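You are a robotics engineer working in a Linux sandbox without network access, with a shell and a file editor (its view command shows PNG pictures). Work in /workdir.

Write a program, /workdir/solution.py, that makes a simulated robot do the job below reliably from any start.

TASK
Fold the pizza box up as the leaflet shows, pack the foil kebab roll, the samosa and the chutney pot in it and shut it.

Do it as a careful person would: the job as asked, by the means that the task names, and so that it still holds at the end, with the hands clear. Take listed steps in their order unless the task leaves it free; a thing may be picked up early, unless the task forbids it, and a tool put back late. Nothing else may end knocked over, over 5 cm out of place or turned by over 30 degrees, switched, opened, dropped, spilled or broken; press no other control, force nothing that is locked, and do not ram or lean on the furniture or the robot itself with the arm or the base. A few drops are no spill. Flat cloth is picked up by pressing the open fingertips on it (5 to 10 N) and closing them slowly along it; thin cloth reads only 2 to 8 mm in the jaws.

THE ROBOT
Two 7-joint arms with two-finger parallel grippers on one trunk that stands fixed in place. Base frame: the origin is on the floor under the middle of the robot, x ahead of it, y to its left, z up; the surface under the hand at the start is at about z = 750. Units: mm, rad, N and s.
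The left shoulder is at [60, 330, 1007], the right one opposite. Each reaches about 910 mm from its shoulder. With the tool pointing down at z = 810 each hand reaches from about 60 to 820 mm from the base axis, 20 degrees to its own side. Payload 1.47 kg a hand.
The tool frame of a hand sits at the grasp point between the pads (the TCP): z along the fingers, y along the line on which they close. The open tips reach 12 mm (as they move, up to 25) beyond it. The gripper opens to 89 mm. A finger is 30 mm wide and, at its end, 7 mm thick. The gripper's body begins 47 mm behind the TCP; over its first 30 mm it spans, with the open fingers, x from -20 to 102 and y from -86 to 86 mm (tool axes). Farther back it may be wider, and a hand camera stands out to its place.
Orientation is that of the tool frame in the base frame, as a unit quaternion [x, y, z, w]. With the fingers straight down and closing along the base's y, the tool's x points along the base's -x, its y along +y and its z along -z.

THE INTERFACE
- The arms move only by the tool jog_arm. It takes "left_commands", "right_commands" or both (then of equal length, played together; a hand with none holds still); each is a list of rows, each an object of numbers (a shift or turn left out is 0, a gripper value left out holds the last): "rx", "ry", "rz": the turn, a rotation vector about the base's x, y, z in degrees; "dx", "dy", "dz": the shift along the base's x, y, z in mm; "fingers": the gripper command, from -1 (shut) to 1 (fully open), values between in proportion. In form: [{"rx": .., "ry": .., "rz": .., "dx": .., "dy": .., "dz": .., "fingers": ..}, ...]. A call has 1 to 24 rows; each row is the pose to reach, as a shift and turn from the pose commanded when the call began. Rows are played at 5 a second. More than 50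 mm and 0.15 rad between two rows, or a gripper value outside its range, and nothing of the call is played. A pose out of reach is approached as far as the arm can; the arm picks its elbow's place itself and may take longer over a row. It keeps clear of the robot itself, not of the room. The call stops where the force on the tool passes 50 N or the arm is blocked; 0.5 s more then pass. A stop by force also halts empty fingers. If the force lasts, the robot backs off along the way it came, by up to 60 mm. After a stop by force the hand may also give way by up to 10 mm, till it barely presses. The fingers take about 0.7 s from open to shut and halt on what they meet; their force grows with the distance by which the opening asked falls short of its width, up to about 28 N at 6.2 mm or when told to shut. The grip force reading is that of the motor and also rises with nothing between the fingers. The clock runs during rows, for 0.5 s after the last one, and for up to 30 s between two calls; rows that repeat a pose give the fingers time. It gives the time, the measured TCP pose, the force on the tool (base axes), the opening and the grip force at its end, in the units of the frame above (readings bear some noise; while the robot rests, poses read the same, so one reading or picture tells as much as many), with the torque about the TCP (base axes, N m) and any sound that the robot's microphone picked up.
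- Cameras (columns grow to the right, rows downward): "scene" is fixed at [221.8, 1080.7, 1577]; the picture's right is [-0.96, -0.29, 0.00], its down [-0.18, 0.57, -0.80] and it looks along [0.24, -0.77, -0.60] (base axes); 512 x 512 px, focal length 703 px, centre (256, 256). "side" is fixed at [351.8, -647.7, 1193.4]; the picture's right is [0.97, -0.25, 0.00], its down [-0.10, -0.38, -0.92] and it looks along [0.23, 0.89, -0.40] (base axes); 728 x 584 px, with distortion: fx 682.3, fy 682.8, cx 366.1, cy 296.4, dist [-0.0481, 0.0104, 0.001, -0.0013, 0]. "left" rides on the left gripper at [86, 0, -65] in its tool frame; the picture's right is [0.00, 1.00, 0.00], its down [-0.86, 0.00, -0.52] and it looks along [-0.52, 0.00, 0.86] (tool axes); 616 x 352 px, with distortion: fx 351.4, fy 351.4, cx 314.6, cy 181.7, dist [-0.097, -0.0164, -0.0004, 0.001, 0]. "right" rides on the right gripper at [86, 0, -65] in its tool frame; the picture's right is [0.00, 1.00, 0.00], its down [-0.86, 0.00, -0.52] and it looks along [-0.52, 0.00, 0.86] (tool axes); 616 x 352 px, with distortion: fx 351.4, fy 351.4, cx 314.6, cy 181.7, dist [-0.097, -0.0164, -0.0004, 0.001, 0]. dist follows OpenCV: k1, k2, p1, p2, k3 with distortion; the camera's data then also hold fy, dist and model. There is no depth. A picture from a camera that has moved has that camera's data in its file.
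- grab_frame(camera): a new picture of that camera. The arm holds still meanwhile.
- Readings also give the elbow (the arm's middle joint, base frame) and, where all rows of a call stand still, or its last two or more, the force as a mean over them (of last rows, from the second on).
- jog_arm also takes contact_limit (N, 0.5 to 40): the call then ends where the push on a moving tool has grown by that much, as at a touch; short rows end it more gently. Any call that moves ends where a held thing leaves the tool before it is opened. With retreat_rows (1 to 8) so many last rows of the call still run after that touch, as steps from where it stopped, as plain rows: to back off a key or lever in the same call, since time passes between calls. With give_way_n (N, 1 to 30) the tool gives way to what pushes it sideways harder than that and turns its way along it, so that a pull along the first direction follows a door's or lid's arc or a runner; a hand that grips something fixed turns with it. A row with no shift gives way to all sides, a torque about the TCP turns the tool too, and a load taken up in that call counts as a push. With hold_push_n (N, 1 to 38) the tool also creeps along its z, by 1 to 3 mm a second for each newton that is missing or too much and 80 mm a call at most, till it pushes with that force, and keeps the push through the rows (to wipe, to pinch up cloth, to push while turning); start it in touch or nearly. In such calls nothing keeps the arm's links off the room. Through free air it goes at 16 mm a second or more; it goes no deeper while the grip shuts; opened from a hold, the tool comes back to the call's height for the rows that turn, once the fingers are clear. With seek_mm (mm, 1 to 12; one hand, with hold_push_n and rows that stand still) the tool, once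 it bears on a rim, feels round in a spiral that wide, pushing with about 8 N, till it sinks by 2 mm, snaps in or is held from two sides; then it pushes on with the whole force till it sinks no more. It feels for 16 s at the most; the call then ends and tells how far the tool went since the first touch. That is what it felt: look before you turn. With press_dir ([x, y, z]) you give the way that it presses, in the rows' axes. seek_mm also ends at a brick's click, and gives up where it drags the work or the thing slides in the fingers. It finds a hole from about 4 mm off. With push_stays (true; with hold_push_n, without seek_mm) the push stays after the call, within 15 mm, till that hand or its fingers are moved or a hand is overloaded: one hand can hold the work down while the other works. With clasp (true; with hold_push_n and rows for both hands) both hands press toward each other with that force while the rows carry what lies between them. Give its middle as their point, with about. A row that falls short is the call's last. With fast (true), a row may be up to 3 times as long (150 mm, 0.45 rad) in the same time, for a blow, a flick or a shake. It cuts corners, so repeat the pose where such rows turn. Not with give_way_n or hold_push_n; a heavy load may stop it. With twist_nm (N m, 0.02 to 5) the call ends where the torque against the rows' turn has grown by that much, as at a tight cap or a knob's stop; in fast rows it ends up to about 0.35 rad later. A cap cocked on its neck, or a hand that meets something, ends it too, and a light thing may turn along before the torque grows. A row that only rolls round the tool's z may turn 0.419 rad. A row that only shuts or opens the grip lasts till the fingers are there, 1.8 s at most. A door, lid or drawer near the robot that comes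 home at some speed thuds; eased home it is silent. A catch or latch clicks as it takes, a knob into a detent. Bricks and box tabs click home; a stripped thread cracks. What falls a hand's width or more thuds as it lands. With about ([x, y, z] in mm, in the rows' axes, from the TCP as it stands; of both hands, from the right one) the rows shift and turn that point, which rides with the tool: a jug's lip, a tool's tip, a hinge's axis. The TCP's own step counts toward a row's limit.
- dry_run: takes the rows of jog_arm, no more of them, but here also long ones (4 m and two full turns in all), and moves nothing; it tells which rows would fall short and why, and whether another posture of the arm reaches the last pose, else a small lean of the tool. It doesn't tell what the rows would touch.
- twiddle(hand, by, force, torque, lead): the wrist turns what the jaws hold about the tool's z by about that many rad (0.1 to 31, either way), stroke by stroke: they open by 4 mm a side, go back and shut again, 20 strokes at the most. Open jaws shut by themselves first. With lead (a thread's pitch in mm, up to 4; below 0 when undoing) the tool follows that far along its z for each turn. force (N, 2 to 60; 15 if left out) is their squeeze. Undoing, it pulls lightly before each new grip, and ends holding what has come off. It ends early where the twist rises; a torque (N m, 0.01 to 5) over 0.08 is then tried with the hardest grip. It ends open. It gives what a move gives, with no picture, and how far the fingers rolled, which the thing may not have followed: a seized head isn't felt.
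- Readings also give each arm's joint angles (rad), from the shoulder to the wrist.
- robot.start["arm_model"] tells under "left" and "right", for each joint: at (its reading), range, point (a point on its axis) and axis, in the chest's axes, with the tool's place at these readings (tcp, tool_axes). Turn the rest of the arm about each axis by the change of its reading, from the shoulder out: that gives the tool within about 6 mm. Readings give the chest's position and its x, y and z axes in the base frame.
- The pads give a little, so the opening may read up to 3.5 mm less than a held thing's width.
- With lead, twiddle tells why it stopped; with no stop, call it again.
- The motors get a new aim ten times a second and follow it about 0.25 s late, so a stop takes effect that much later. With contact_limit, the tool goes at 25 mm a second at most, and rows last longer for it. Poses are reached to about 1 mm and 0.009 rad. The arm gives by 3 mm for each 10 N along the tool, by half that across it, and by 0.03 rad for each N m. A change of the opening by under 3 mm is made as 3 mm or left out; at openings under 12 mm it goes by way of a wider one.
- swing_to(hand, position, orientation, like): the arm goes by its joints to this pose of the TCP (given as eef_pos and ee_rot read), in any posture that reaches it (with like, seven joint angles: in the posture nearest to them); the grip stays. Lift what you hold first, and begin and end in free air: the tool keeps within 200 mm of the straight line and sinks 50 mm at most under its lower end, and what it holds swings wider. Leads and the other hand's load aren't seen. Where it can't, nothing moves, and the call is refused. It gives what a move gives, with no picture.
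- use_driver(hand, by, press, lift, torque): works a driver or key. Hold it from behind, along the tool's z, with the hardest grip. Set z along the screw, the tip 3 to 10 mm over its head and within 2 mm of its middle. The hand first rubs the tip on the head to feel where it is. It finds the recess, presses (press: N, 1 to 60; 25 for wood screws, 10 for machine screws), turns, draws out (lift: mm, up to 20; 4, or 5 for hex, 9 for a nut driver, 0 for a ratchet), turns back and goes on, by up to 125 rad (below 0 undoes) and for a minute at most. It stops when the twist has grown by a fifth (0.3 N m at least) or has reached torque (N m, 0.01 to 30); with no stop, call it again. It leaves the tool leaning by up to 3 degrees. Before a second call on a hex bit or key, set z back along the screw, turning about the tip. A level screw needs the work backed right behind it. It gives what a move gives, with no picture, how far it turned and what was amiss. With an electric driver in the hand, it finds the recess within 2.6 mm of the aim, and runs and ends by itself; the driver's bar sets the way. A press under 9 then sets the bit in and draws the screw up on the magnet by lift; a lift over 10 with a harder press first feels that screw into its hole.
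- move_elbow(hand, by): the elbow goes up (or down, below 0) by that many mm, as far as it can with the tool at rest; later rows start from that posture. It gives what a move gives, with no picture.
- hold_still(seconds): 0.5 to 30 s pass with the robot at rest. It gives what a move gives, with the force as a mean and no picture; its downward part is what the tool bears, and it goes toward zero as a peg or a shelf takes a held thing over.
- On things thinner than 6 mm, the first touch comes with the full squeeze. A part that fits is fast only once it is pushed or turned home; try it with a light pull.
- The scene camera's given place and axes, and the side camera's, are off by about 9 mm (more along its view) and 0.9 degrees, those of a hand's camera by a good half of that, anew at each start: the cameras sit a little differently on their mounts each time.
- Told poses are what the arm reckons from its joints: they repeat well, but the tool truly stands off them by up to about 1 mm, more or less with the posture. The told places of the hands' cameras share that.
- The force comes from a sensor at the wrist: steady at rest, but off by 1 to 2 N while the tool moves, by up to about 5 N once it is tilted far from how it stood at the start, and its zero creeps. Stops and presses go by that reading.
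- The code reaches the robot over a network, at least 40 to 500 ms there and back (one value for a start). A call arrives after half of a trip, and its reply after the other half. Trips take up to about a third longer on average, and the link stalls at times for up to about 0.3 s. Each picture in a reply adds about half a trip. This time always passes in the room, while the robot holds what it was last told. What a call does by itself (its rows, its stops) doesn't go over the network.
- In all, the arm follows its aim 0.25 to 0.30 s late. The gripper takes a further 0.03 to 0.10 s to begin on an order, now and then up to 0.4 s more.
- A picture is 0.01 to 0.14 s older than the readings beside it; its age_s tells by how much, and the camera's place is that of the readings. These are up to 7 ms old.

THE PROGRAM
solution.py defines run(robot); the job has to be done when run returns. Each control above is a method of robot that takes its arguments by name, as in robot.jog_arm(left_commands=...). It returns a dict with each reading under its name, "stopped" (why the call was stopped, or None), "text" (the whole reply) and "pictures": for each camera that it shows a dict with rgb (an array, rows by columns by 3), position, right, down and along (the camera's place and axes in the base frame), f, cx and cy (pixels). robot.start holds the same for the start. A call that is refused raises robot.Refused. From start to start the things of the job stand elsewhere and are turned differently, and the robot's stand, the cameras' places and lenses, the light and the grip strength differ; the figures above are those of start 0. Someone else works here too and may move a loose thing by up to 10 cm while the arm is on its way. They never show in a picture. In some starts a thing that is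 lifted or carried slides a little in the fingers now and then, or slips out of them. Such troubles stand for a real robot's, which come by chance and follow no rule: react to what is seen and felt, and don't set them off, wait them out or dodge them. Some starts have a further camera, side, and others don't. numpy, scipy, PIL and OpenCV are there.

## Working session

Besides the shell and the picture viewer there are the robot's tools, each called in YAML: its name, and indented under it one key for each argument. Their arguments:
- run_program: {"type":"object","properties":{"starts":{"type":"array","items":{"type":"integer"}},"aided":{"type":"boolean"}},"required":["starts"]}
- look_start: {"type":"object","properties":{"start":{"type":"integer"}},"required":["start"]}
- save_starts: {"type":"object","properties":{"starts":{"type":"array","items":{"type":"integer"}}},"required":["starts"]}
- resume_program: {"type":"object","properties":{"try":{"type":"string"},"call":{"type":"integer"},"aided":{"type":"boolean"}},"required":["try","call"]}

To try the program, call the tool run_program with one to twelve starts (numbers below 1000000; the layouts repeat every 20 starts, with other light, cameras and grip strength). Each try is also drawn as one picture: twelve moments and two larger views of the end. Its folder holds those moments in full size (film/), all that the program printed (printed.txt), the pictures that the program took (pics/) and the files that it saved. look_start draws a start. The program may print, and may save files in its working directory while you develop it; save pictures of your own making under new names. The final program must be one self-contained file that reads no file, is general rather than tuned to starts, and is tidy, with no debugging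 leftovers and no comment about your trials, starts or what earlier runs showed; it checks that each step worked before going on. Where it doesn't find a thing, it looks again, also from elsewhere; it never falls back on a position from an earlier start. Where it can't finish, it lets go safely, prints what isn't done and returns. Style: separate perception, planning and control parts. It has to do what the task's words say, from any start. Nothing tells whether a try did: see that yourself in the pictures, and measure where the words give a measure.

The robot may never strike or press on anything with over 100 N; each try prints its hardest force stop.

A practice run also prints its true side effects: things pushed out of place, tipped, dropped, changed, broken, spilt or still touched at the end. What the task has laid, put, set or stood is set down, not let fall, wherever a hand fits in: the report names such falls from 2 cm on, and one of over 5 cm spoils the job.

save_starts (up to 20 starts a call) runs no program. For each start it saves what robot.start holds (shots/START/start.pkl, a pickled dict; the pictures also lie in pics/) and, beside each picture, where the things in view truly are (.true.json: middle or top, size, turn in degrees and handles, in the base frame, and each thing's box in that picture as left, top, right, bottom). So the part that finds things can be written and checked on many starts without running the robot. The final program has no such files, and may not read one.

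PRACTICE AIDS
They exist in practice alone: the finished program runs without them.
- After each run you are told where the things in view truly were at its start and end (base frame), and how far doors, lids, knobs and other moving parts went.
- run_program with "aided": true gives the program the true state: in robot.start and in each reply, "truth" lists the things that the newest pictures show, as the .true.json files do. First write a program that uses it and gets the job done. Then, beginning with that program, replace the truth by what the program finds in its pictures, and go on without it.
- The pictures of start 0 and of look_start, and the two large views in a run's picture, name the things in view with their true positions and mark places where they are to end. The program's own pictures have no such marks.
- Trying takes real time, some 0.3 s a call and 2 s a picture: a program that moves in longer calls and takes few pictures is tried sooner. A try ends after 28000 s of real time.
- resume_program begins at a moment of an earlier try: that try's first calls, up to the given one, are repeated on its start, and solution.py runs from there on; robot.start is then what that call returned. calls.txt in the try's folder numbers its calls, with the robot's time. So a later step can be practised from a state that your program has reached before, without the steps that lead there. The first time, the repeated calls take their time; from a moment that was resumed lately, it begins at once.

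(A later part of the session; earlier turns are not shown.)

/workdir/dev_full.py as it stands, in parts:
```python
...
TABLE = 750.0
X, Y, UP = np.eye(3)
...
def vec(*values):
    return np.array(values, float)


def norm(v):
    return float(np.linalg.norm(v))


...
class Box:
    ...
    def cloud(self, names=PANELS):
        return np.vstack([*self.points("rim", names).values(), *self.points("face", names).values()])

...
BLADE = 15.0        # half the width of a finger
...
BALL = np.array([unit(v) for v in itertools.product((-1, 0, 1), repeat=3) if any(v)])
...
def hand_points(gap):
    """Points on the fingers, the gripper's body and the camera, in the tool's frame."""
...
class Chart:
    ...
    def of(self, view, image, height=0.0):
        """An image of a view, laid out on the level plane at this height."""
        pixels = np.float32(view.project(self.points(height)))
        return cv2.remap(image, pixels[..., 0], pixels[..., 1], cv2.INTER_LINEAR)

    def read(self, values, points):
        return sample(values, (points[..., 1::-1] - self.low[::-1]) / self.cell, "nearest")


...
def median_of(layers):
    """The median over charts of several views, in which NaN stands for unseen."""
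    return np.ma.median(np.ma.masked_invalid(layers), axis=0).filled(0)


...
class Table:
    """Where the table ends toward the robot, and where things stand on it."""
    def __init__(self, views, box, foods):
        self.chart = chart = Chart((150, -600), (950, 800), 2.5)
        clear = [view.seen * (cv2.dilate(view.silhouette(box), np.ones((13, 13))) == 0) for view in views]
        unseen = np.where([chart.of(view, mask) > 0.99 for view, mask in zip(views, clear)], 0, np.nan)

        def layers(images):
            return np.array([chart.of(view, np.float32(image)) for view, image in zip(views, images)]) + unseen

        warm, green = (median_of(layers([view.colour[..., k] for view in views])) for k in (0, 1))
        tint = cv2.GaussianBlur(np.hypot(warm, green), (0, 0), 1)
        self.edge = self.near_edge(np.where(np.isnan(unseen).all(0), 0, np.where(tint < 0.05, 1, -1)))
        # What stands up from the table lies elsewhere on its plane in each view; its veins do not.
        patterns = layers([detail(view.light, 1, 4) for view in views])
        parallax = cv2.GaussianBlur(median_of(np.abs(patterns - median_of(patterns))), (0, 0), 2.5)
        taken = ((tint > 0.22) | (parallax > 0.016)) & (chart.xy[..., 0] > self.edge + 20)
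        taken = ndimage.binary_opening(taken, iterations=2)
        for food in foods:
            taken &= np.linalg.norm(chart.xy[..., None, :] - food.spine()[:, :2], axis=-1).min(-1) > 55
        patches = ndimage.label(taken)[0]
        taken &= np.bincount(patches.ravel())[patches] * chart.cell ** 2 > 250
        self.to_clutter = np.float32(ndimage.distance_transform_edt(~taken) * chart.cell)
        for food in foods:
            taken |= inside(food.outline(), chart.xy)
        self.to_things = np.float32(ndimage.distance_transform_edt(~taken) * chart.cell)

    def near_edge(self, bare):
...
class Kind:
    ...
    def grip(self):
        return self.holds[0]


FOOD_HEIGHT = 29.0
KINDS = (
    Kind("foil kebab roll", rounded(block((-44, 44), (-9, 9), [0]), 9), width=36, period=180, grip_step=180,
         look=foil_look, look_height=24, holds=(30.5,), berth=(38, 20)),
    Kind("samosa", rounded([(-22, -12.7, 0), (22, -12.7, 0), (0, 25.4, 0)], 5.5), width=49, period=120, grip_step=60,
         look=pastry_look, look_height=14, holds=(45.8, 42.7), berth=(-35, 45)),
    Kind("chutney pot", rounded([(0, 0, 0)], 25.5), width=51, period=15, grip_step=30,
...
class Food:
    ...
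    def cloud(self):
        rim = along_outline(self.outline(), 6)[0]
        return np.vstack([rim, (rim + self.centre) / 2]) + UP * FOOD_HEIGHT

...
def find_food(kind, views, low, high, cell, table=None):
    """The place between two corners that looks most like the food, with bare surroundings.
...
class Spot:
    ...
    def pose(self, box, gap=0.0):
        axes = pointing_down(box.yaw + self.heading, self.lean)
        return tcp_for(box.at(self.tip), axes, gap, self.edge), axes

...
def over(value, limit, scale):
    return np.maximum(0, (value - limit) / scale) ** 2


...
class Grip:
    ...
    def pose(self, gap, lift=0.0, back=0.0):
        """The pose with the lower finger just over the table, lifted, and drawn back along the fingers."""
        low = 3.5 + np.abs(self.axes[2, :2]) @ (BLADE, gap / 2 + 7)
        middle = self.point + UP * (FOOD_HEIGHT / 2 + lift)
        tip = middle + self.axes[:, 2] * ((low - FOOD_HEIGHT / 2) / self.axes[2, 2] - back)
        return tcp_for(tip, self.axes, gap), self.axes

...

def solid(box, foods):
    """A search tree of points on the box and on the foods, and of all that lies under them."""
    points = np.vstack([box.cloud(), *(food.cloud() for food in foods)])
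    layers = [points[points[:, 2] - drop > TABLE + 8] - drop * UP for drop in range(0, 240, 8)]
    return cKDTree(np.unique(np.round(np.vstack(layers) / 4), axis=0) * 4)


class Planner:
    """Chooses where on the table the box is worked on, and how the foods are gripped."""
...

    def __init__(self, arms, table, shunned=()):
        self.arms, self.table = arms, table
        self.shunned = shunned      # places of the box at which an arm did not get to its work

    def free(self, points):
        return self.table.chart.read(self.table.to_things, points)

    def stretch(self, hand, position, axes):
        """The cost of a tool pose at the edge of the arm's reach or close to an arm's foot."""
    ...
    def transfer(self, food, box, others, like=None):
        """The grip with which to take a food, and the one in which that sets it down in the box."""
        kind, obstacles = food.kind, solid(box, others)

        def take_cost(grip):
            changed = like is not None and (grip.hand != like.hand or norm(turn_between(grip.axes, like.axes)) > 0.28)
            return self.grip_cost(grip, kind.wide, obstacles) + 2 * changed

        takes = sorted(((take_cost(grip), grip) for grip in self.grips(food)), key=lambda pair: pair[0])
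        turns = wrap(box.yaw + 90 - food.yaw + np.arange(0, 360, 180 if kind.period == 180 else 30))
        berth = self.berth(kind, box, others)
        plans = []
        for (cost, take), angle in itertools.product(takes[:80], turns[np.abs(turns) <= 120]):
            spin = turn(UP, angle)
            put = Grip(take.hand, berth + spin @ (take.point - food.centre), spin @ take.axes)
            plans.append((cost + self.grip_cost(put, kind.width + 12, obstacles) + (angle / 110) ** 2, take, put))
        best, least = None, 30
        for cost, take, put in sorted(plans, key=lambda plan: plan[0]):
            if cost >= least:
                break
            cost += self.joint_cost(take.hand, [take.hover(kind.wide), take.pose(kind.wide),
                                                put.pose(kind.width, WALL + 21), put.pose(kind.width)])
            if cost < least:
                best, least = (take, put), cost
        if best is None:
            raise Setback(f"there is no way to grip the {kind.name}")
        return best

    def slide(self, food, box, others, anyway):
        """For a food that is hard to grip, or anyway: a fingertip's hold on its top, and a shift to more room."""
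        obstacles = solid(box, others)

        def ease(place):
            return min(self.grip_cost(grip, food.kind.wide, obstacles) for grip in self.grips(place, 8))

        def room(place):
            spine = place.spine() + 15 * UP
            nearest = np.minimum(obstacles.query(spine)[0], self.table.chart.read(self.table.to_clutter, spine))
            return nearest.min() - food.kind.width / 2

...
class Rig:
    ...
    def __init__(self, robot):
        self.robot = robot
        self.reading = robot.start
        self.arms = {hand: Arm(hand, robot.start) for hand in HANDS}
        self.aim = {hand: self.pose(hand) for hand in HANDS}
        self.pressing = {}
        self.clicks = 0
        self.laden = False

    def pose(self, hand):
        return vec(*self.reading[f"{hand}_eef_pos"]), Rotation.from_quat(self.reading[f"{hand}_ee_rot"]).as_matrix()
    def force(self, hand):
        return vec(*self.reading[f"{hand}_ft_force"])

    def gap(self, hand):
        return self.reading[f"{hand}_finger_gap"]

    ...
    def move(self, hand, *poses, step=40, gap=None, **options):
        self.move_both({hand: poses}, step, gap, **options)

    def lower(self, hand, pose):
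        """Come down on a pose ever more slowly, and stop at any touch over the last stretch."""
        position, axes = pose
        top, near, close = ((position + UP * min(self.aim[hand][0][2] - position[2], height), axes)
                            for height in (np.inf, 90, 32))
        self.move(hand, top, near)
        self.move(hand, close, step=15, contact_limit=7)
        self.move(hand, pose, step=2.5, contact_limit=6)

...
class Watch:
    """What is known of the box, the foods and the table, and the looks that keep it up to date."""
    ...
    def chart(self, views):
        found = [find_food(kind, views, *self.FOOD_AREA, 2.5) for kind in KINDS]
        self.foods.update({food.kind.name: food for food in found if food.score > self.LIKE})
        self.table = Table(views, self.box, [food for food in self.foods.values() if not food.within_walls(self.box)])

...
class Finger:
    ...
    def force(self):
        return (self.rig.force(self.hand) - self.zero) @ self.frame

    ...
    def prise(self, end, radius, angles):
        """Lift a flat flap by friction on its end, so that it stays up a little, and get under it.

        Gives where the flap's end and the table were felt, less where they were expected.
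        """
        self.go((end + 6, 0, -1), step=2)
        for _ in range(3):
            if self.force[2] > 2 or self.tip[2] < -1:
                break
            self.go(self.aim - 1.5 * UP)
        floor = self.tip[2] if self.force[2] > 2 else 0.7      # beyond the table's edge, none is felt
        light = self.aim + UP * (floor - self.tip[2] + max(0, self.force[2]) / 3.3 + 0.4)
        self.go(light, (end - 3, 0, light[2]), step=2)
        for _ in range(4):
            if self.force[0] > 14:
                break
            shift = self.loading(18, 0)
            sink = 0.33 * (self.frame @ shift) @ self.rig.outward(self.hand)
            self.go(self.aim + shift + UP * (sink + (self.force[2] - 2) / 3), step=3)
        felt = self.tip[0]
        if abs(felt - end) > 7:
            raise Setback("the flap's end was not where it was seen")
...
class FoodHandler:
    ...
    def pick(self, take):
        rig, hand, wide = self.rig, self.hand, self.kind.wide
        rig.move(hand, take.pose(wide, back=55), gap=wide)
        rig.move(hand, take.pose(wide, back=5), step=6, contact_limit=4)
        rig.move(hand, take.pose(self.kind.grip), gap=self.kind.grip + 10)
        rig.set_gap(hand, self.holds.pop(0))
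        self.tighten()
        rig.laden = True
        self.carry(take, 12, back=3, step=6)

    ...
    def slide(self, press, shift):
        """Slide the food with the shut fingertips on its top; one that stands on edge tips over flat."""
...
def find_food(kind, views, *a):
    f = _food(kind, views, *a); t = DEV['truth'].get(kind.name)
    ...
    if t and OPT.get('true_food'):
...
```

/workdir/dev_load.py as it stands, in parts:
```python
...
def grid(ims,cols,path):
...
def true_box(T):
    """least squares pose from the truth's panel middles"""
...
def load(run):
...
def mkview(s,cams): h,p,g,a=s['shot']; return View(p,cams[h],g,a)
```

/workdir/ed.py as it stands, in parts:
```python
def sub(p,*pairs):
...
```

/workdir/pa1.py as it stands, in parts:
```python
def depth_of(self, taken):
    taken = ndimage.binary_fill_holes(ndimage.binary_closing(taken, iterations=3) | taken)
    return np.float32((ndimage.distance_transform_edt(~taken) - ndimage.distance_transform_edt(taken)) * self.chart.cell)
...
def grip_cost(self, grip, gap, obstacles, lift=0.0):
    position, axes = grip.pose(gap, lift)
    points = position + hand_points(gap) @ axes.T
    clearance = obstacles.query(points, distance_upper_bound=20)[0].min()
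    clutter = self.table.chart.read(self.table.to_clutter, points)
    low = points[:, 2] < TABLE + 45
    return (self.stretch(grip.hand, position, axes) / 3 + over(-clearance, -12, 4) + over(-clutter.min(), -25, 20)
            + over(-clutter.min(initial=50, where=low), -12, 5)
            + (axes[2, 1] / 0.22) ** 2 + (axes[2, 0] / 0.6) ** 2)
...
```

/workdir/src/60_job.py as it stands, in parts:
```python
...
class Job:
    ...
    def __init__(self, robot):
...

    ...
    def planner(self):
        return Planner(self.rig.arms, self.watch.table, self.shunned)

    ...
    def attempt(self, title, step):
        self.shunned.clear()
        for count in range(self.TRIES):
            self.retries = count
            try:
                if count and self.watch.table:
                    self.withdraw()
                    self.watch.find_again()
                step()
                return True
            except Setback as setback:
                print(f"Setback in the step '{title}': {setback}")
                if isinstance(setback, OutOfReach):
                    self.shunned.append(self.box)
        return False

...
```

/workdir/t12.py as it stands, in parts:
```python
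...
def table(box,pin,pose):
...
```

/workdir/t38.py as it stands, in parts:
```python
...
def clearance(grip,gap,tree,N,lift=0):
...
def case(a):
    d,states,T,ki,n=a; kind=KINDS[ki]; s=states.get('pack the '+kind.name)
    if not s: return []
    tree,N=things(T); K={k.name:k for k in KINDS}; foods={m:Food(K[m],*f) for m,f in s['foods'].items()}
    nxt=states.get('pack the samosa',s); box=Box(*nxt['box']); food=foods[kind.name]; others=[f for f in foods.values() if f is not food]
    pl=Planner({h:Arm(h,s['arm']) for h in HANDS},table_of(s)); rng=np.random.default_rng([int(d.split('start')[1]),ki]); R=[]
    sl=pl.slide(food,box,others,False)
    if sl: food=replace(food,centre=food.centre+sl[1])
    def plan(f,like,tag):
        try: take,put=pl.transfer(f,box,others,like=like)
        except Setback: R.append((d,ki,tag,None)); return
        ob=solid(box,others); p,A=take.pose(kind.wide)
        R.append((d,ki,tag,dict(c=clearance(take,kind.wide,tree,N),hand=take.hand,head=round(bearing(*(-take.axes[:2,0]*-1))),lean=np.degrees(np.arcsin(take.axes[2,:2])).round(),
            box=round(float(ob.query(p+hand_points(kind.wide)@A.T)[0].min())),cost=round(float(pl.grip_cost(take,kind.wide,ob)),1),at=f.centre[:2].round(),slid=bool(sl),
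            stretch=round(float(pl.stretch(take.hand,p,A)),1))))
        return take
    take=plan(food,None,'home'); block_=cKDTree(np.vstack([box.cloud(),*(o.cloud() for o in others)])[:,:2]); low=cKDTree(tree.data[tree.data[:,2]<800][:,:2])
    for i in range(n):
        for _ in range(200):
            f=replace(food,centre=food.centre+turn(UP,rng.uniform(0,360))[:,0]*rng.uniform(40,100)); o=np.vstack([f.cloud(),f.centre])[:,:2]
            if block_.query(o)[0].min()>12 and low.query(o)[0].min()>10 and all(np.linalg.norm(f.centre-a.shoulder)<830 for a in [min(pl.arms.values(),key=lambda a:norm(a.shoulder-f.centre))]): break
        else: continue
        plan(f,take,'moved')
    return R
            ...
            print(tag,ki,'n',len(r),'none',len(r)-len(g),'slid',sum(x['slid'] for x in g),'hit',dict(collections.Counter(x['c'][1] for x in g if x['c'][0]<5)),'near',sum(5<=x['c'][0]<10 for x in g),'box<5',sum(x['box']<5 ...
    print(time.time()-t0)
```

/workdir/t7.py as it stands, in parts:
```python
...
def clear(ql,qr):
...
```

```bash
cd /workdir; cat > t39.py <<'EOF'
import pickle,sys
import numpy as np
R=pickle.load(open(f'mc_{sys.argv[1]}.pkl','rb')); data=pickle.load(open('t38.pkl','rb')); T={d:t for d,s,t in data}
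for d,ki,tag,x in R:
    if x is None: print(d,ki,tag,None)
    elif x['c'][0]<5 or (len(sys.argv)>2 and x['box']<5):
        t=T[d].get(x['c'][1],{})
        print(d[5:],ki,x['c'],x['hand'],x['head'],x['lean'],'box',x['box'],'cost',x['cost'],'at',x['at'],'|',t.get('centre'),t.get('size'),t.get('tilt'))
EOF
python3 t39.py a1 b
```

```text
runs/075_start46 2 moved None
075_start50 0 (115.4, 'box leaflet') left -112 [ -5. -11.] box 2 cost 7.2 at [693.  60.] | [939.0, 15.0, 878.0] [400.0, 188.0, 257.0] 0
075_start50 0 (103.5, 'box leaflet') left -113 [  0. -12.] box 3 cost 5.9 at [704.  44.] | [939.0, 15.0, 878.0] [400.0, 188.0, 257.0] 0
075_start54 1 (4.7, 'tumbler') left -75 [ 1. -4.] box 27 cost 0.5 at [606. 207.] | [630.0, 295.0, 796.0] [80.0, 78.0, 92.0] 0
075_start54 1 (0.8, 'tumbler') left -135 [-6. -6.] box 63 cost 5.1 at [678. 211.] | [630.0, 295.0, 796.0] [80.0, 78.0, 92.0] 0
075_start54 1 (2.1, 'tumbler') left 165 [0. 0.] box 44 cost 1.3 at [660. 197.] | [630.0, 295.0, 796.0] [80.0, 78.0, 92.0] 0
075_start61 0 (77.5, 'peach saucer') right 83 [ 7. 10.] box 3 cost 6.0 at [570. -79.] | [495.0, -245.0, 761.0] [138.0, 138.0, 22.0] 0
075_start61 0 (138.0, 'box leaflet') right 83 [9. 8.] box 2 cost 6.6 at [518.  34.] | [789.0, 15.0, 878.0] [400.0, 188.0, 257.0] 0
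075_start61 0 (87.4, 'box leaflet') right 83 [ 2. 12.] box 4 cost 4.5 at [571. -72.] | [789.0, 15.0, 878.0] [400.0, 188.0, 257.0] 0
075_start61 0 (115.1, 'peach saucer') right 83 [1. 8.] box 4 cost 4.2 at [538. -41.] | [495.0, -245.0, 761.0] [138.0, 138.0, 22.0] 0
075_start61 1 (1.7, 'tumbler') left -49 [ 8. -9.] box 66 cost 2.0 at [570. 366.] | [580.0, 445.0, 796.0] [80.0, 78.0, 92.0] 0
075_start71 0 (99.2, 'box leaflet') left -91 [  8. -14.] box 2 cost 7.7 at [562.  35.] | [789.0, 65.0, 878.0] [400.0, 188.0, 257.0] 0
075_start71 0 (104.6, 'box leaflet') left -90 [ 4. -7.] box 4 cost 4.5 at [551.  79.] | [789.0, 65.0, 878.0] [400.0, 188.0, 257.0] 0
075_start71 2 (30.2, 'peach saucer') left 60 [-1.  4.] box 3 cost 8.1 at [ 566. -106.] | [495.0, -195.0, 761.0] [138.0, 138.0, 22.0] 0
075_start71 2 (39.2, 'peach saucer') left 60 [-1.  4.] box 3 cost 6.8 at [566. -97.] | [495.0, -195.0, 761.0] [138.0, 138.0, 22.0] 0
075_start76 1 (0.5, 'tumbler') left -142 [0. 0.] box 40 cost 2.3 at [630. 306.] | [630.0, 395.0, 796.0] [80.0, 78.0, 92.0] 0
075_start76 1 (3.8, 'tumbler') left -22 [0. 0.] box 122 cost 2.4 at [665. 319.] | [630.0, 395.0, 796.0] [80.0, 78.0, 92.0] 0
104_start60 0 (24.7, 'box leaflet') left -97 [ -2. -16.] box 2 cost 10.8 at [746. 224.] | [889.0, 65.0, 878.0] [400.0, 188.0, 257.0] 0
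104_start62 0 (80.7, 'box leaflet') right 86 [3. 7.] box 2 cost 6.2 at [ 676. -126.] | [889.0, -35.0, 878.0] [400.0, 188.0, 257.0] 0
104_start62 0 (139.9, 'box leaflet') right 87 [ 6. 10.] box 1 cost 7.6 at [617. -44.] | [889.0, -35.0, 878.0] [400.0, 188.0, 257.0] 0
104_start63 2 (55.0, 'peach saucer') left 90 [-3.  3.] box 0 cost 8.4 at [ 560. -108.] | [545.0, -245.0, 761.0] [138.0, 138.0, 22.0] 0
104_start67 0 (66.1, 'box leaflet') right -82 [ -5. -11.] box 2 cost 6.9 at [693.  50.] | [889.0, -85.0, 878.0] [400.0, 188.0, 257.0] 0
104_start73 1 (1.8, 'tumbler') left -146 [0. 0.] box 15 cost 2.1 at [650. 310.] | [680.0, 395.0, 796.0] [80.0, 78.0, 92.0] 0
104_start79 1 (1.3, 'tumbler') left -173 [0. 0.] box 62 cost 0.7 at [629. 326.] | [630.0, 445.0, 796.0] [80.0, 78.0, 92.0] 0
104_start79 1 (1.7, 'tumbler') left -173 [0. 0.] box 44 cost 0.7 at [606. 324.] | [630.0, 445.0, 796.0] [80.0, 78.0, 92.0] 0
104_start79 1 (2.0, 'tumbler') left -173 [0. 0.] box 75 cost 0.7 at [648. 326.] | [630.0, 445.0, 796.0] [80.0, 78.0, 92.0] 0
104_start81 0 (130.9, 'box leaflet') right 87 [8. 9.] box 4 cost 4.5 at [525.  50.] | [789.0, 15.0, 878.0] [400.0, 188.0, 257.0] 0
104_start81 1 (4.0, 'tumbler') left -53 [0. 0.] box 42 cost 0.4 at [542. 345.] | [580.0, 445.0, 796.0] [80.0, 78.0, 92.0] 0
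104_start81 1 (3.0, 'tumbler') left -53 [0. 0.] box 100 cost 2.1 at [602. 366.] | [580.0, 445.0, 796.0] [80.0, 78.0, 92.0] 0
104_start81 2 (27.9, 'peach saucer') left 60 [-2.  8.] box 1 cost 10.9 at [ 544. -150.] | [495.0, -245.0, 761.0] [138.0, 138.0, 22.0] 0
104_start88 0 (127.5, 'box leaflet') left -105 [ 1. -4.] box 4 cost 3.8 at [620.  58.] | [889.0, -35.0, 878.0] [400.0, 188.0, 257.0] 0
104_start91 0 (32.6, 'box leaflet') left -94 [ 16. -27.] box 3 cost 11.7 at [653. -36.] | [789.0, 65.0, 878.0] [400.0, 188.0, 257.0] 0
104_start91 0 (99.2, 'box leaflet') left -90 [  5. -11.] box 3 cost 5.3 at [559.  86.] | [789.0, 65.0, 878.0] [400.0, 188.0, 257.0] 0
104_start91 0 (102.7, 'box leaflet') left -91 [  6. -11.] box 2 cost 6.9 at [555.  62.] | [789.0, 65.0, 878.0] [400.0, 188.0, 257.0] 0
104_start91 2 (3.0, 'box leaflet') right 120 [-2.  8.] box 38 cost 2.3 at [ 658. -133.] | [789.0, 65.0, 878.0] [400.0, 188.0, 257.0] 0
```

```bash
cd /workdir; ls runs/123_start144 | head -20; cat runs/123_start144/printed.txt | cut -c1-300; sed -n '528,600p' runs/123_start144/calls.txt | cut -c1-220
```

```text
calls.txt
film
film.png
pics
printed.txt
solution.py
Setback in the step 'pack the samosa': the samosa is not in the fingers
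Setback in the step 'pack the samosa': stopped in row 8 (left hand): the force on the tool changed by as much as was asked; the commanded pose now lies on the row's line, as far along as the tool got
Setback in the step 'pack the samosa': stopped in row 8 (left hand): the force on the tool changed by as much as was asked; the commanded pose now lies on the row's line, as far along as the tool got
Setback in the step 'pack the samosa': stopped in row 8 (left hand): the force on the tool changed by as much as was asked; the commanded pose now lies on the row's line, as far along as the tool got
Not done: pack the samosa; pack the chutney pot; shut the lid
528 977.5 s grab_frame
529 979.5 s jog_arm
530 980.9 s swing_to
531 981.1 s grab_frame
532 983.8 s jog_arm
533 984.0 s grab_frame
534 986.0 s jog_arm
535 988.4 s jog_arm
536 989.6 s jog_arm
537 991.3 s jog_arm
538 994.4 s swing_to
539 996.0 s jog_arm
540 998.7 s swing_to
541 1004.1 s swing_to
542 1004.3 s grab_frame
543 1004.6 s grab_frame
544 1008.1 s swing_to
545 1012.7 s swing_to
546 1012.9 s grab_frame
547 1013.2 s grab_frame
548 1015.8 s swing_to
549 1018.1 s swing_to
550 1018.3 s grab_frame
551 1018.6 s grab_frame
552 1024.5 s swing_to
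553 1027.9 s swing_to
554 1028.2 s grab_frame
555 1030.6 s jog_arm
556 1030.8 s grab_frame
557 1032.7 s jog_arm
558 1035.1 s jog_arm
559 1036.3 s jog_arm
560 1038.7 s jog_arm
561 1042.7 s swing_to
562 1044.3 s jog_arm
563 1047.0 s swing_to
564 1052.3 s swing_to
565 1052.5 s grab_frame
566 1052.9 s grab_frame
567 1056.3 s swing_to
568 1060.9 s swing_to
569 1061.1 s grab_frame
570 1061.5 s grab_frame
571 1063.9 s swing_to
572 1066.2 s swing_to
573 1066.4 s grab_frame
574 1066.8 s grab_frame
575 1072.9 s swing_to
576 1075.6 s swing_to
577 1075.8 s grab_frame
578 1078.1 s jog_arm
579 1078.3 s grab_frame
580 1080.2 s jog_arm
581 1082.8 s jog_arm
582 1084.0 s jog_arm
583 1085.7 s jog_arm
584 1088.9 s swing_to
```

```bash
cd /workdir; python3 - <<'EOF'
s=open('t38.py').read()
s=s.replace("""        plan(f,take,'moved')""","""        sl=None
        for _ in range(3):
            one=pl.slide(f,box,others,False) if os.environ.get('SLIDE') else None
            if not one: break
            sl=one; press,shift=one; pc=min(clearance(replace(press,point=press.point+k*shift),0,tree,N,FOOD_HEIGHT) for k in (0,1))
            f=replace(f,centre=f.centre+shift); fc=round(float(low.query(np.vstack([f.cloud(),f.centre])[:,:2])[0].min()))
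            R.append((d,ki,'slide',dict(c=pc,food=fc)))
        plan(f,take,'moved')""")
s=s.replace("""    print(time.time()-t0)""","""    S=[x[3] for x in R if x[2]=='slide']; print('slides',len(S),'hand hits',[x['c'] for x in S if x['c'][0]<5],'food near',sum(x['food']<5 for x in S))
    print(time.time()-t0)""")
open('t38.py','w').write(s)
s=open('t39.py').read().replace("    if x is None:","    if tag=='slide': continue\n    if x is None:"); open('t39.py','w').write(s)
s=open('pa1.py').read().replace("over(-clutter.min(), -25, 20)","over(-clutter.min(), -42, 22)"); open('pa2.py','w').write(s)
EOF
SLIDE=1 timeout 570 python3 t38.py a2 pa2.py; python3 t39.py a2 b
```

```text
home 0 n 23 none 0 slid 12 hit {} near 0 box<5 0 lean [ 5.57 11.13] stretch>8 0
home 1 n 23 none 0 slid 0 hit {} near 0 box<5 0 lean [5.09 4.83] stretch>8 0
home 2 n 22 none 0 slid 0 hit {} near 0 box<5 0 lean [6.95 2.09] stretch>8 0
moved 0 n 184 none 0 slid 44 hit {} near 0 box<5 2 lean [ 5.03 10.7 ] stretch>8 0
moved 1 n 184 none 0 slid 15 hit {'tumbler': 7} near 5 box<5 0 lean [3.76 3.65] stretch>8 0
moved 2 n 176 none 0 slid 39 hit {'box leaflet': 1} near 0 box<5 0 lean [5.72 3.43] stretch>8 0
slides 102 hand hits [] food near 0
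348.6771845817566
075_start54 1 (4.7, 'tumbler') left -75 [ 1. -4.] box 27 cost 1.8 at [606. 207.] | [630.0, 295.0, 796.0] [80.0, 78.0, 92.0] 0
075_start54 1 (2.2, 'tumbler') left 165 [-12.   3.] box 26 cost 2.0 at [660. 197.] | [630.0, 295.0, 796.0] [80.0, 78.0, 92.0] 0
075_start61 0 (87.4, 'box leaflet') right 83 [ 2. 12.] box 4 cost 4.5 at [571. -72.] | [789.0, 15.0, 878.0] [400.0, 188.0, 257.0] 0
075_start76 1 (0.8, 'tumbler') left -23 [ 4. -2.] box 116 cost 4.3 at [665. 319.] | [630.0, 395.0, 796.0] [80.0, 78.0, 92.0] 0
104_start73 1 (1.8, 'tumbler') left -146 [0. 0.] box 15 cost 4.4 at [650. 310.] | [680.0, 395.0, 796.0] [80.0, 78.0, 92.0] 0
104_start79 1 (1.3, 'tumbler') left -173 [0. 0.] box 62 cost 2.3 at [629. 326.] | [630.0, 445.0, 796.0] [80.0, 78.0, 92.0] 0
104_start79 1 (2.0, 'tumbler') left -173 [0. 0.] box 75 cost 2.4 at [648. 326.] | [630.0, 445.0, 796.0] [80.0, 78.0, 92.0] 0
104_start81 1 (4.0, 'tumbler') left -53 [0. 0.] box 42 cost 1.8 at [542. 345.] | [580.0, 445.0, 796.0] [80.0, 78.0, 92.0] 0
104_start88 0 (135.5, 'box leaflet') right 76 [9. 8.] box 4 cost 4.9 at [620.  58.] | [889.0, -35.0, 878.0] [400.0, 188.0, 257.0] 0
104_start91 2 (3.0, 'box leaflet') right 120 [-2.  8.] box 38 cost 4.6 at [ 658. -133.] | [789.0, 65.0, 878.0] [400.0, 188.0, 257.0] 0
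```

```bash
cd /workdir; cat ed.py; grep -n "to_clutter" src/*.py dev_*.py | cut -c1-170; sed -n 118,152p src/20_models.py
```

```text
def sub(p,*pairs):
    p='/workdir/src/'+[f for f in __import__('os').listdir('/workdir/src') if f.startswith(str(p))][0]
    s=open(p).read()
    for a,b in pairs:
        assert s.count(a)==1,(p,a,s.count(a)); s=s.replace(a,b)
    open(p,'w').write(s)
src/35_table.py:38:        self.to_clutter = np.float32(ndimage.distance_transform_edt(~taken) * chart.cell)
src/35_table.py:152:        look *= table.chart.read(table.to_clutter, chart.xy) > 0
src/40_planning.py:204:                overhang.append(over(-self.table.chart.read(self.table.to_clutter, camera), -80, 80))
src/40_planning.py:262:        clutter = self.table.chart.read(self.table.to_clutter, points).min()
src/40_planning.py:349:            nearest = np.minimum(obstacles.query(spine)[0], self.table.chart.read(self.table.to_clutter, spine))
dev_full.py:620:        self.to_clutter = np.float32(ndimage.distance_transform_edt(~taken) * chart.cell)
dev_full.py:734:        look *= table.chart.read(table.to_clutter, chart.xy) > 0
dev_full.py:952:                overhang.append(over(-self.table.chart.read(self.table.to_clutter, camera), -80, 80))
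dev_full.py:1010:        clutter = self.table.chart.read(self.table.to_clutter, points).min()
dev_full.py:1097:            nearest = np.minimum(obstacles.query(spine)[0], self.table.chart.read(self.table.to_clutter, spine))
dev_full.py:2196:                table=t and (t.edge, np.uint8(t.to_clutter == 0), np.uint8(t.to_things == 0)), arm=DEV['arm'], calls=DEV['calls'])
dev_full.py:2202:    t.to_clutter, t.to_things = (np.float32(ndimage.distance_transform_edt(m == 0) * 2.5) for m in s['table'][1:])
dev_tail.py:54:                table=t and (t.edge, np.uint8(t.to_clutter == 0), np.uint8(t.to_things == 0)), arm=DEV['arm'], calls=DEV['calls'])
dev_tail.py:60:    t.to_clutter, t.to_things = (np.float32(ndimage.distance_transform_edt(m == 0) * 2.5) for m in s['table'][1:])


BLADE = 15.0        # half the width of a finger
OPEN = 88.8
CAMERA_PLACE = vec(86, 0, -65)
CAMERA_AXES = np.column_stack([Y, unit([-0.856, 0, -0.517]), unit([-0.517, 0, 0.856])])
BALL = np.array([unit(v) for v in itertools.product((-1, 0, 1), repeat=3) if any(v)])


def tip_reach(gap):
    """How far the fingertips reach beyond the TCP at this opening."""
    return float(np.interp(gap, [0, 21.9, 44.7, 66.9, OPEN], [24.1, 25.1, 23.8, 19.3, 12.1]))


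def block(xs, ys, zs):
    return np.array(list(itertools.product(xs, ys, zs)), float)


def finger_blocks(gap, grow=0.0):
    """The corners, in the tool's frame, of blocks that enclose the fingers and their links."""
    tip, face = tip_reach(gap) + grow, gap / 2 - grow
    parts = [(BLADE, 7, 0, 40), (10, 14, 10, 45), (BLADE + 3, 27, 38, 75), (BLADE + 3, 42, 66, 100)]
    return [block((-wide - grow, wide + grow), (side * face, side * (face + thick + 2 * grow)), (tip - near, tip - far))
            for wide, thick, near, far in parts for side in (-1, 1)]


def hand_points(gap):
    """Points on the fingers, the gripper's body and the camera, in the tool's frame."""
    fingers = [block(*(np.linspace(low, high, 3) for low, high in zip(corners.min(0), corners.max(0))))
               for corners in finger_blocks(gap)]
    body = block(np.linspace(-35, 35, 4), np.linspace(-50, 50, 6), (-47, -80))
    camera = block((55, 75, 92, 110), (-21, 0, 21), (-62, -90))
    return np.vstack([*fingers, body, camera])
```

```bash
cd /workdir; sed -e 's/ndimage.binary_fill_holes(ndimage.binary_closing(taken, iterations=3) | taken)/ndimage.binary_closing(taken, iterations=4) | taken/' pa1.py > pa3.py; SLIDE=1 timeout 570 python3 t38.py a3 pa3.py; python3 t39.py a3 b
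```

```text
home 0 n 23 none 0 slid 0 hit {} near 0 box<5 0 lean [ 6.48 12.35] stretch>8 0
home 1 n 23 none 0 slid 0 hit {} near 0 box<5 0 lean [3.91 3.83] stretch>8 0
home 2 n 22 none 0 slid 0 hit {} near 0 box<5 0 lean [5.95 2.73] stretch>8 0
moved 0 n 184 none 0 slid 31 hit {} near 1 box<5 2 lean [ 4.98 11.1 ] stretch>8 0
moved 1 n 184 none 0 slid 4 hit {'tumbler': 11} near 4 box<5 0 lean [3.52 3.42] stretch>8 0
moved 2 n 176 none 0 slid 26 hit {'box leaflet': 1} near 0 box<5 0 lean [5.46 3.55] stretch>8 0
slides 63 hand hits [] food near 0
261.7854092121124
075_start54 1 (4.7, 'tumbler') left -75 [ 1. -4.] box 27 cost 0.5 at [606. 207.] | [630.0, 295.0, 796.0] [80.0, 78.0, 92.0] 0
075_start54 1 (2.1, 'tumbler') left 165 [0. 0.] box 44 cost 1.3 at [660. 197.] | [630.0, 295.0, 796.0] [80.0, 78.0, 92.0] 0
075_start61 0 (87.4, 'box leaflet') right 83 [ 2. 12.] box 4 cost 4.5 at [571. -72.] | [789.0, 15.0, 878.0] [400.0, 188.0, 257.0] 0
075_start61 1 (1.7, 'tumbler') left -49 [ 8. -9.] box 66 cost 2.0 at [570. 366.] | [580.0, 445.0, 796.0] [80.0, 78.0, 92.0] 0
075_start76 1 (0.5, 'tumbler') left -142 [0. 0.] box 40 cost 2.3 at [630. 306.] | [630.0, 395.0, 796.0] [80.0, 78.0, 92.0] 0
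075_start76 1 (3.8, 'tumbler') left -22 [0. 0.] box 122 cost 2.4 at [665. 319.] | [630.0, 395.0, 796.0] [80.0, 78.0, 92.0] 0
104_start73 1 (1.8, 'tumbler') left -146 [0. 0.] box 15 cost 2.1 at [650. 310.] | [680.0, 395.0, 796.0] [80.0, 78.0, 92.0] 0
104_start79 1 (1.3, 'tumbler') left -173 [0. 0.] box 62 cost 0.7 at [629. 326.] | [630.0, 445.0, 796.0] [80.0, 78.0, 92.0] 0
104_start79 1 (1.7, 'tumbler') left -173 [0. 0.] box 44 cost 0.7 at [606. 324.] | [630.0, 445.0, 796.0] [80.0, 78.0, 92.0] 0
104_start79 1 (2.0, 'tumbler') left -173 [0. 0.] box 75 cost 0.7 at [648. 326.] | [630.0, 445.0, 796.0] [80.0, 78.0, 92.0] 0
104_start81 1 (4.0, 'tumbler') left -53 [0. 0.] box 42 cost 0.4 at [542. 345.] | [580.0, 445.0, 796.0] [80.0, 78.0, 92.0] 0
104_start81 1 (3.0, 'tumbler') left -53 [0. 0.] box 100 cost 2.1 at [602. 366.] | [580.0, 445.0, 796.0] [80.0, 78.0, 92.0] 0
104_start88 0 (127.5, 'box leaflet') left -105 [ 1. -4.] box 4 cost 3.8 at [620.  58.] | [889.0, -35.0, 878.0] [400.0, 188.0, 257.0] 0
104_start91 2 (2.9, 'box leaflet') right 120 [-4.  7.] box 34 cost 2.4 at [ 658. -133.] | [789.0, 65.0, 878.0] [400.0, 188.0, 257.0] 0
```

```bash
cd /workdir; cat t37.py | head -40
```

```text
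exec(open('dev_load.py').read())
ims=[]
for run in ('130_start144','130_start133'):
    shots,cams=load(run); views=[mkview(s,cams) for s in shots]
    T=shots[-1]['truth']; box=true_box(T)
    foods=[find_food(k,views,*Watch.FOOD_AREA,2.5) for k in KINDS]
    t=Table(views,box,foods); ch=t.chart
    L=np.array([np.where(ch.of(v,v.seen)>.99,ch.of(v,np.float32(v.light)),np.nan) for v in views])
    m=np.nan_to_num(np.exp(median_of(L))); im=np.dstack([m]*3).clip(0,255).astype(np.uint8)
    im[t.to_clutter==0,2]=255; im[np.isnan(L).all(0)]=(90,0,0)
    im=cv2.resize(im[::-1,::-1][:, 60:460],None,fx=2,fy=2,interpolation=cv2.INTER_NEAREST)
    def px(x,y): return int((950-x)/2.5*2),int(((800-y)/2.5-60)*2)
    for x in (700,800): cv2.line(im,(0,px(x,0)[0]),(799,px(x,0)[0]),(0,255,0),1)
    for x,y in ((705,116),(692,252)): cv2.circle(im,px(x,y)[::-1],20,(255,0,0),1)
    ims.append(im[:460]); print([ (s['shot'][0],np.round(s['shot'][1]['position'])) for s in shots])
    print({n:(x['centre'],x['size'],x['tilt']) for n,x in T.items() if not n.startswith('pizza') and x['centre'][0]>600 and x['centre'][1]>-100})
grid(ims,2,'v.png')
```

```bash
cd /workdir; cat dev_load.py | head -50; cat > t40.py <<'EOF'
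exec(open('dev_load.py').read())
ims=[]
for run in ('104_start79','104_start81','075_start54'):
    shots,cams=load(run); shots=shots[:8]; views=[mkview(s,cams) for s in shots]
    T={}
    for s in shots: T.update(s['truth'])
    box=true_box(T)
    foods=[find_food(k,views,*Watch.FOOD_AREA,2.5) for k in KINDS]
    t=Table(views,box,foods); ch=t.chart
    c=np.array(T['tumbler']['centre']); print(run,c,[np.round(v.position) if hasattr(v,'position') else 0 for v in views])
    i,j=((c[:2]-ch.low)/2.5).astype(int); sl=np.s_[i-50:i+50,j-50:j+50]
    L=np.array([np.where(ch.of(v,v.seen)>.99,ch.of(v,np.float32(v.light)),np.nan) for v in views])
    row=[]
    for l in L:
        if np.isnan(l[sl]).mean()<.6: row.append(np.dstack([np.nan_to_num(np.exp(l[sl]))]*3).clip(0,255).astype(np.uint8))
    m=np.nan_to_num(np.exp(median_of(L))); im=np.dstack([m]*3).clip(0,255).astype(np.uint8); im[t.to_clutter<=0,2]=255
    row=(row+[row[0]*0]*5)[:5]+[im[sl]]
    for r in row:
        r=cv2.resize(np.ascontiguousarray(r[::-1,::-1]),None,fx=2,fy=2); cv2.circle(r,(100,100),32,(255,0,0),1); ims.append(r)
grid(ims,6,'v.png')
EOF
python3 t40.py
```

```text
import glob,pickle,numpy as np
np.set_printoptions(precision=2,suppress=True,linewidth=170)
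for f in sorted(glob.glob('/workdir/src/*.py')): exec(compile(open(f).read(),f,'exec'))
START=pickle.load(open('/workdir/shots/0/start.pkl','rb'))
ARMS={h:Arm(h,START) for h in HANDS}
import cv2
def overlay(v,box,scale=1):
    im=np.clip(np.exp(v.light)[...,None]*np.dstack([np.exp(-v.colour[...,0]/2-v.colour[...,1]/6),np.exp(v.colour[...,1]/3),np.exp(v.colour[...,0]/2-v.colour[...,1]/6)])*1.25,0,255)
    im=(im*(0.6+0.4*v.seen[...,None])).astype(np.uint8); im[...,0]=np.where(v.seen<.5,np.minimum(255,im[...,0].astype(int)+60),im[...,0])
    im=cv2.resize(im,None,fx=scale,fy=scale,interpolation=cv2.INTER_CUBIC)
    if box is not None:
        e=v.edges(box,3); fr=box.frames(); m=e.misses(v,fr)
        A,S=(np.array(p)[e.panel] for p in zip(*fr.values())); px=v.project(np.einsum('nij,nj->ni',A,e.flat)+S)
        for p,f,d in zip(px,e.found,m): cv2.circle(im,tuple(np.int32(((p+.5)*scale-.5)*8)),8,(0,200,0) if f and abs(d)<1.5 else (0,0,255),-1,cv2.LINE_AA,3)
    return im
def grid(ims,cols,path):
    h,w=max(i.shape[0] for i in ims),max(i.shape[1] for i in ims)
    ims=[cv2.copyMakeBorder(i if i.ndim==3 else cv2.cvtColor(i,cv2.COLOR_GRAY2BGR),0,h-i.shape[0],0,w-i.shape[1],0) for i in ims]; ims+= [ims[0]*0]*(-len(ims)%cols)
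    cv2.imwrite(path,np.vstack([np.hstack(ims[k:k+cols]) for k in range(0,len(ims),cols)]))
def survey_views(i,run='052'):
    L=pickle.load(open(f'/workdir/runs/{run}_start{i}/log.pkl','rb'))
    cams={h:Camera(white_of([s['pic'] for s in L if s['hand']==h])) for h in HANDS}
    return cams,[View(s['pic'],cams[s['hand']],s['reading'][s['hand']+'_finger_gap'],ARMS[OTHER[s['hand']]].spheres(vec(*s['reading'][OTHER[s['hand']]+'_joint angles']))) for s in L]
def true_box(T):
    """least squares pose from the truth's panel middles"""
    t=T['pizza box']; b=Box(*t['centre'][:2],t['yaw'])
    return b
def load(run):
    D=pickle.load(open(glob.glob(f'/workdir/runs/{run}/dev.pkl')[0],'rb'))
    for s in D['shots']: s['shot'][1]['rgb']=cv2.imdecode(s['shot'][1]['rgb'],1)
    cams={h:Camera(*c) for h,c in D['cams'].items()}
    return D['shots'],cams
def mkview(s,cams): h,p,g,a=s['shot']; return View(p,cams[h],g,a)
104_start79 [630. 445. 796.] [0, 0, 0, 0, 0, 0, 0, 0]
104_start81 [580. 445. 796.] [0, 0, 0, 0, 0, 0, 0, 0]
075_start54 [630. 295. 796.] [0, 0, 0, 0, 0, 0, 0, 0]
```

View /workdir/v.png

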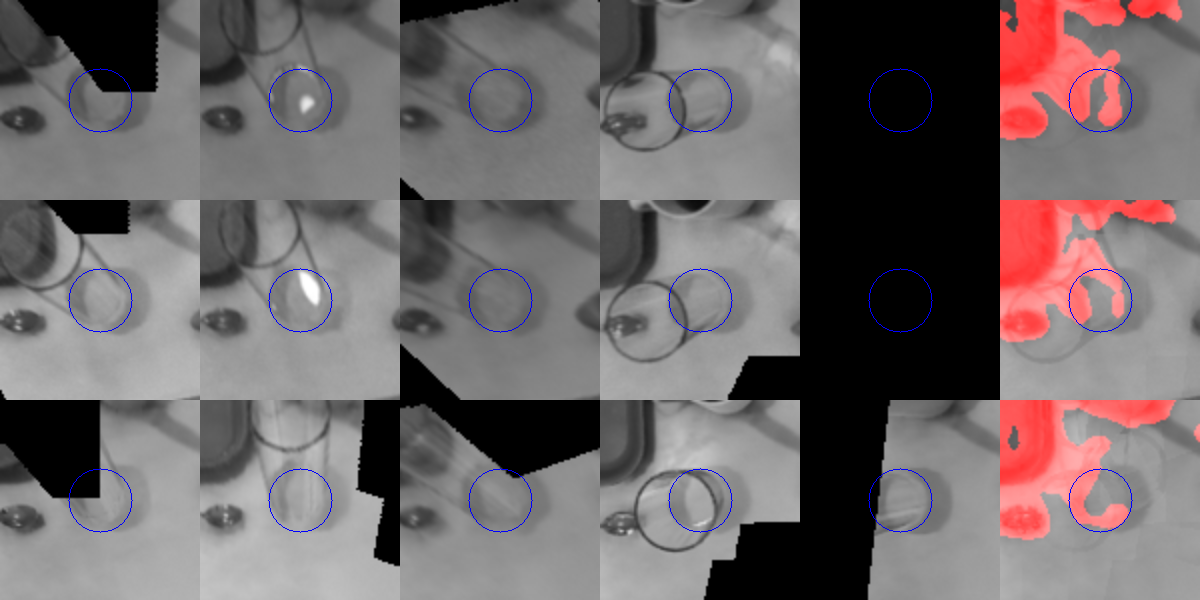

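```bash
cd /workdir; rm -rf src_c; cp -r src src_c
python3 - <<'EOF'
from ed import sub
sub(35,("""        taken = ndimage.binary_opening(taken, iterations=2)
""","""        taken = ndimage.binary_closing(ndimage.binary_opening(taken, iterations=2), iterations=4)
"""),
("""        self.to_clutter = np.float32(ndimage.distance_transform_edt(~taken) * chart.cell)
""","""        self.to_clutter = self.distance_to(taken) - self.distance_to(~taken)
"""),
("""        self.to_things = np.float32(ndimage.distance_transform_edt(~taken) * chart.cell)
""","""        self.to_things = self.distance_to(taken)

    def distance_to(self, cells):
        return np.float32(ndimage.distance_transform_edt(~cells) * self.chart.cell)
"""))
sub(40,("""def solid(box, foods):
    \"\"\"A search tree of points on the box and on the foods, and of all that lies under them.\"\"\"
    points = np.vstack([box.cloud(), *(food.cloud() for food in foods)])
    layers = [points[points[:, 2] - drop > TABLE + 8] - drop * UP for drop in range(0, 240, 8)]
    return cKDTree(np.unique(np.round(np.vstack(layers) / 4), axis=0) * 4)


""",""),
("""    def __init__(self, arms, table, shunned=()):
        self.arms, self.table = arms, table
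        self.shunned = shunned      # places of the box at which an arm did not get to its work

    def free(self, points):
        return self.table.chart.read(self.table.to_things, points)
""","""    def __init__(self, arms, table, shunned=(), bumps=()):
        self.arms, self.table = arms, table
        self.shunned = shunned      # places of the box at which an arm did not get to its work
        self.bumps = bumps          # points at which a hand has met something

    def free(self, points):
        return self.table.chart.read(self.table.to_things, points)

    def clutter(self, points):
        \"\"\"How far the points lie from the clutter on the table; below zero, how deep within it.\"\"\"
        return self.table.chart.read(self.table.to_clutter, points)

    def solid(self, box, foods):
        \"\"\"A search tree of points on the box, on the foods and round the bumps, and of all that lies under them.\"\"\"
        points = np.vstack([box.cloud(), *(food.cloud() for food in foods),
                            *(bump + radius * BALL for bump in self.bumps for radius in (8, 16))])
        layers = [points[points[:, 2] - drop > TABLE + 8] - drop * UP for drop in range(0, 240, 8)]
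        return cKDTree(np.unique(np.round(np.vstack(layers) / 4), axis=0) * 4)
"""),
("""overhang.append(over(-self.table.chart.read(self.table.to_clutter, camera), -80, 80))""","""overhang.append(over(-np.maximum(self.clutter(camera), 0), -80, 80))"""),
("""        clutter = self.table.chart.read(self.table.to_clutter, points).min()
        return (self.stretch(grip.hand, position, axes) / 3 + over(-clearance, -12, 4) + over(-clutter, -25, 20)
                + (axes[2, 1] / 0.22) ** 2 + (axes[2, 0] / 0.6) ** 2)""",
"""        clutter = self.clutter(points)
        crowd = over(-clutter.min(), -25, 20) + over(-clutter.min(initial=12, where=points[:, 2] < TABLE + 45), -12, 5)
        return (self.stretch(grip.hand, position, axes) / 3 + over(-clearance, -12, 4) + crowd
                + (axes[2, 1] / 0.22) ** 2 + (axes[2, 0] / 0.6) ** 2)"""),
("kind, obstacles = food.kind, solid(box, others)","kind, obstacles = food.kind, self.solid(box, others)"),
("        obstacles = solid(box, others)\n","        obstacles = self.solid(box, others)\n"),
("""            nearest = np.minimum(obstacles.query(spine)[0], self.table.chart.read(self.table.to_clutter, spine))
            return nearest.min() - food.kind.width / 2""","""            return min(*obstacles.query(spine)[0], *self.clutter(spine)) - food.kind.width / 2"""))
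sub(50,("""        self.clicks = 0
        self.laden = False
""","""        self.clicks = 0
        self.laden = False
        self.bumps = []
"""),
("""    def gap(self, hand):
""","""    def load(self, hand):
        \"\"\"The force on the tool, and the torque about the TCP in N mm.\"\"\"
        return np.array([self.force(hand), 1000 * vec(*self.reading[f"{hand}_moment"])])

    def gap(self, hand):
"""),
("""    def lower(self, hand, pose):
        \"\"\"Come down on a pose ever more slowly, and stop at any touch over the last stretch.\"\"\"
""","""    def probe(self, hand, pose, step, limit):
        \"\"\"Move until a touch. Where that is beside the fingers, the line of its push tells a bump to keep off.\"\"\"
        before = self.load(hand)
        try:
            self.move(hand, pose, step=step, contact_limit=limit)
        except Setback:
            position, axes = self.pose(hand)
            (force, torque), points = (self.load(hand) - before) @ axes, hand_points(self.gap(hand))
            point = points[np.linalg.norm(np.cross(points, force) - torque, axis=1).argmin()]
            if norm(force) > 2 and (np.abs(point[:2]) > (BLADE + 8, self.gap(hand) / 2 + 14)).any():
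                self.bumps.append(position + axes @ point)
            raise

    def lower(self, hand, pose):
        \"\"\"Come down on a pose ever more slowly, and stop at any touch over the last stretch.\"\"\"
"""),
("""        self.move(hand, close, step=15, contact_limit=7)
        self.move(hand, pose, step=2.5, contact_limit=6)""","""        self.probe(hand, close, 15, 7)
        self.probe(hand, pose, 2.5, 6)"""))
sub(55,("""        rig.move(hand, take.pose(wide, back=5), step=6, contact_limit=4)""","""        rig.probe(hand, take.pose(wide, back=5), 6, 4)"""))
sub(60,("return Planner(self.rig.arms, self.watch.table, self.shunned)","return Planner(self.rig.arms, self.watch.table, self.shunned, self.rig.bumps)"),
("""        self.shunned.clear()
""","""        self.shunned.clear()
        self.rig.bumps.clear()
"""))
EOF
grep -n "def close_in" -A28 src/60_job.py
```

```text
321:    def close_in(self, kind):
322-        """Bring an open hand over a food, looking from afar and then from near, and plan its transfer."""
323-        rig, watch = self.rig, self.watch
324-        others, gap = self.others(kind), kind.wide
325-        take, put = self.planner.transfer(watch.foods[kind.name], self.box, others)
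326-        low = False
327-        for _ in range(8):
328-            if low:
329-                rig.move(take.hand, take.pose(gap, back=55), gap=gap)
330-            else:
331-                rig.bring({take.hand: take.hover(gap)})
332-            food = watch.spot_food(kind, watch.views(take.hand), take.point, 25 if low else 125)
333-            if food is None and not low:
334-                break
335-            if food is None:
336-                low = False
337-                continue
338-            before = take
339-            take, put = self.planner.transfer(food, self.box, others, like=take)
340-            steady = take.hand == before.hand and norm(turn_between(take.axes, before.axes)) < 0.3
341-            if low and steady and norm(take.point - before.point) < 8:
342-                return take, put
343-            low = steady and norm(take.point - before.point) < 40
344-        raise Setback(f"the {kind.name} was lost from sight")
345-
346-    def shut_lid(self):
347-        """Swing the lid over until its wings are inside the walls, then press it home with a finger."""
348-        rig = self.rig
349-
```

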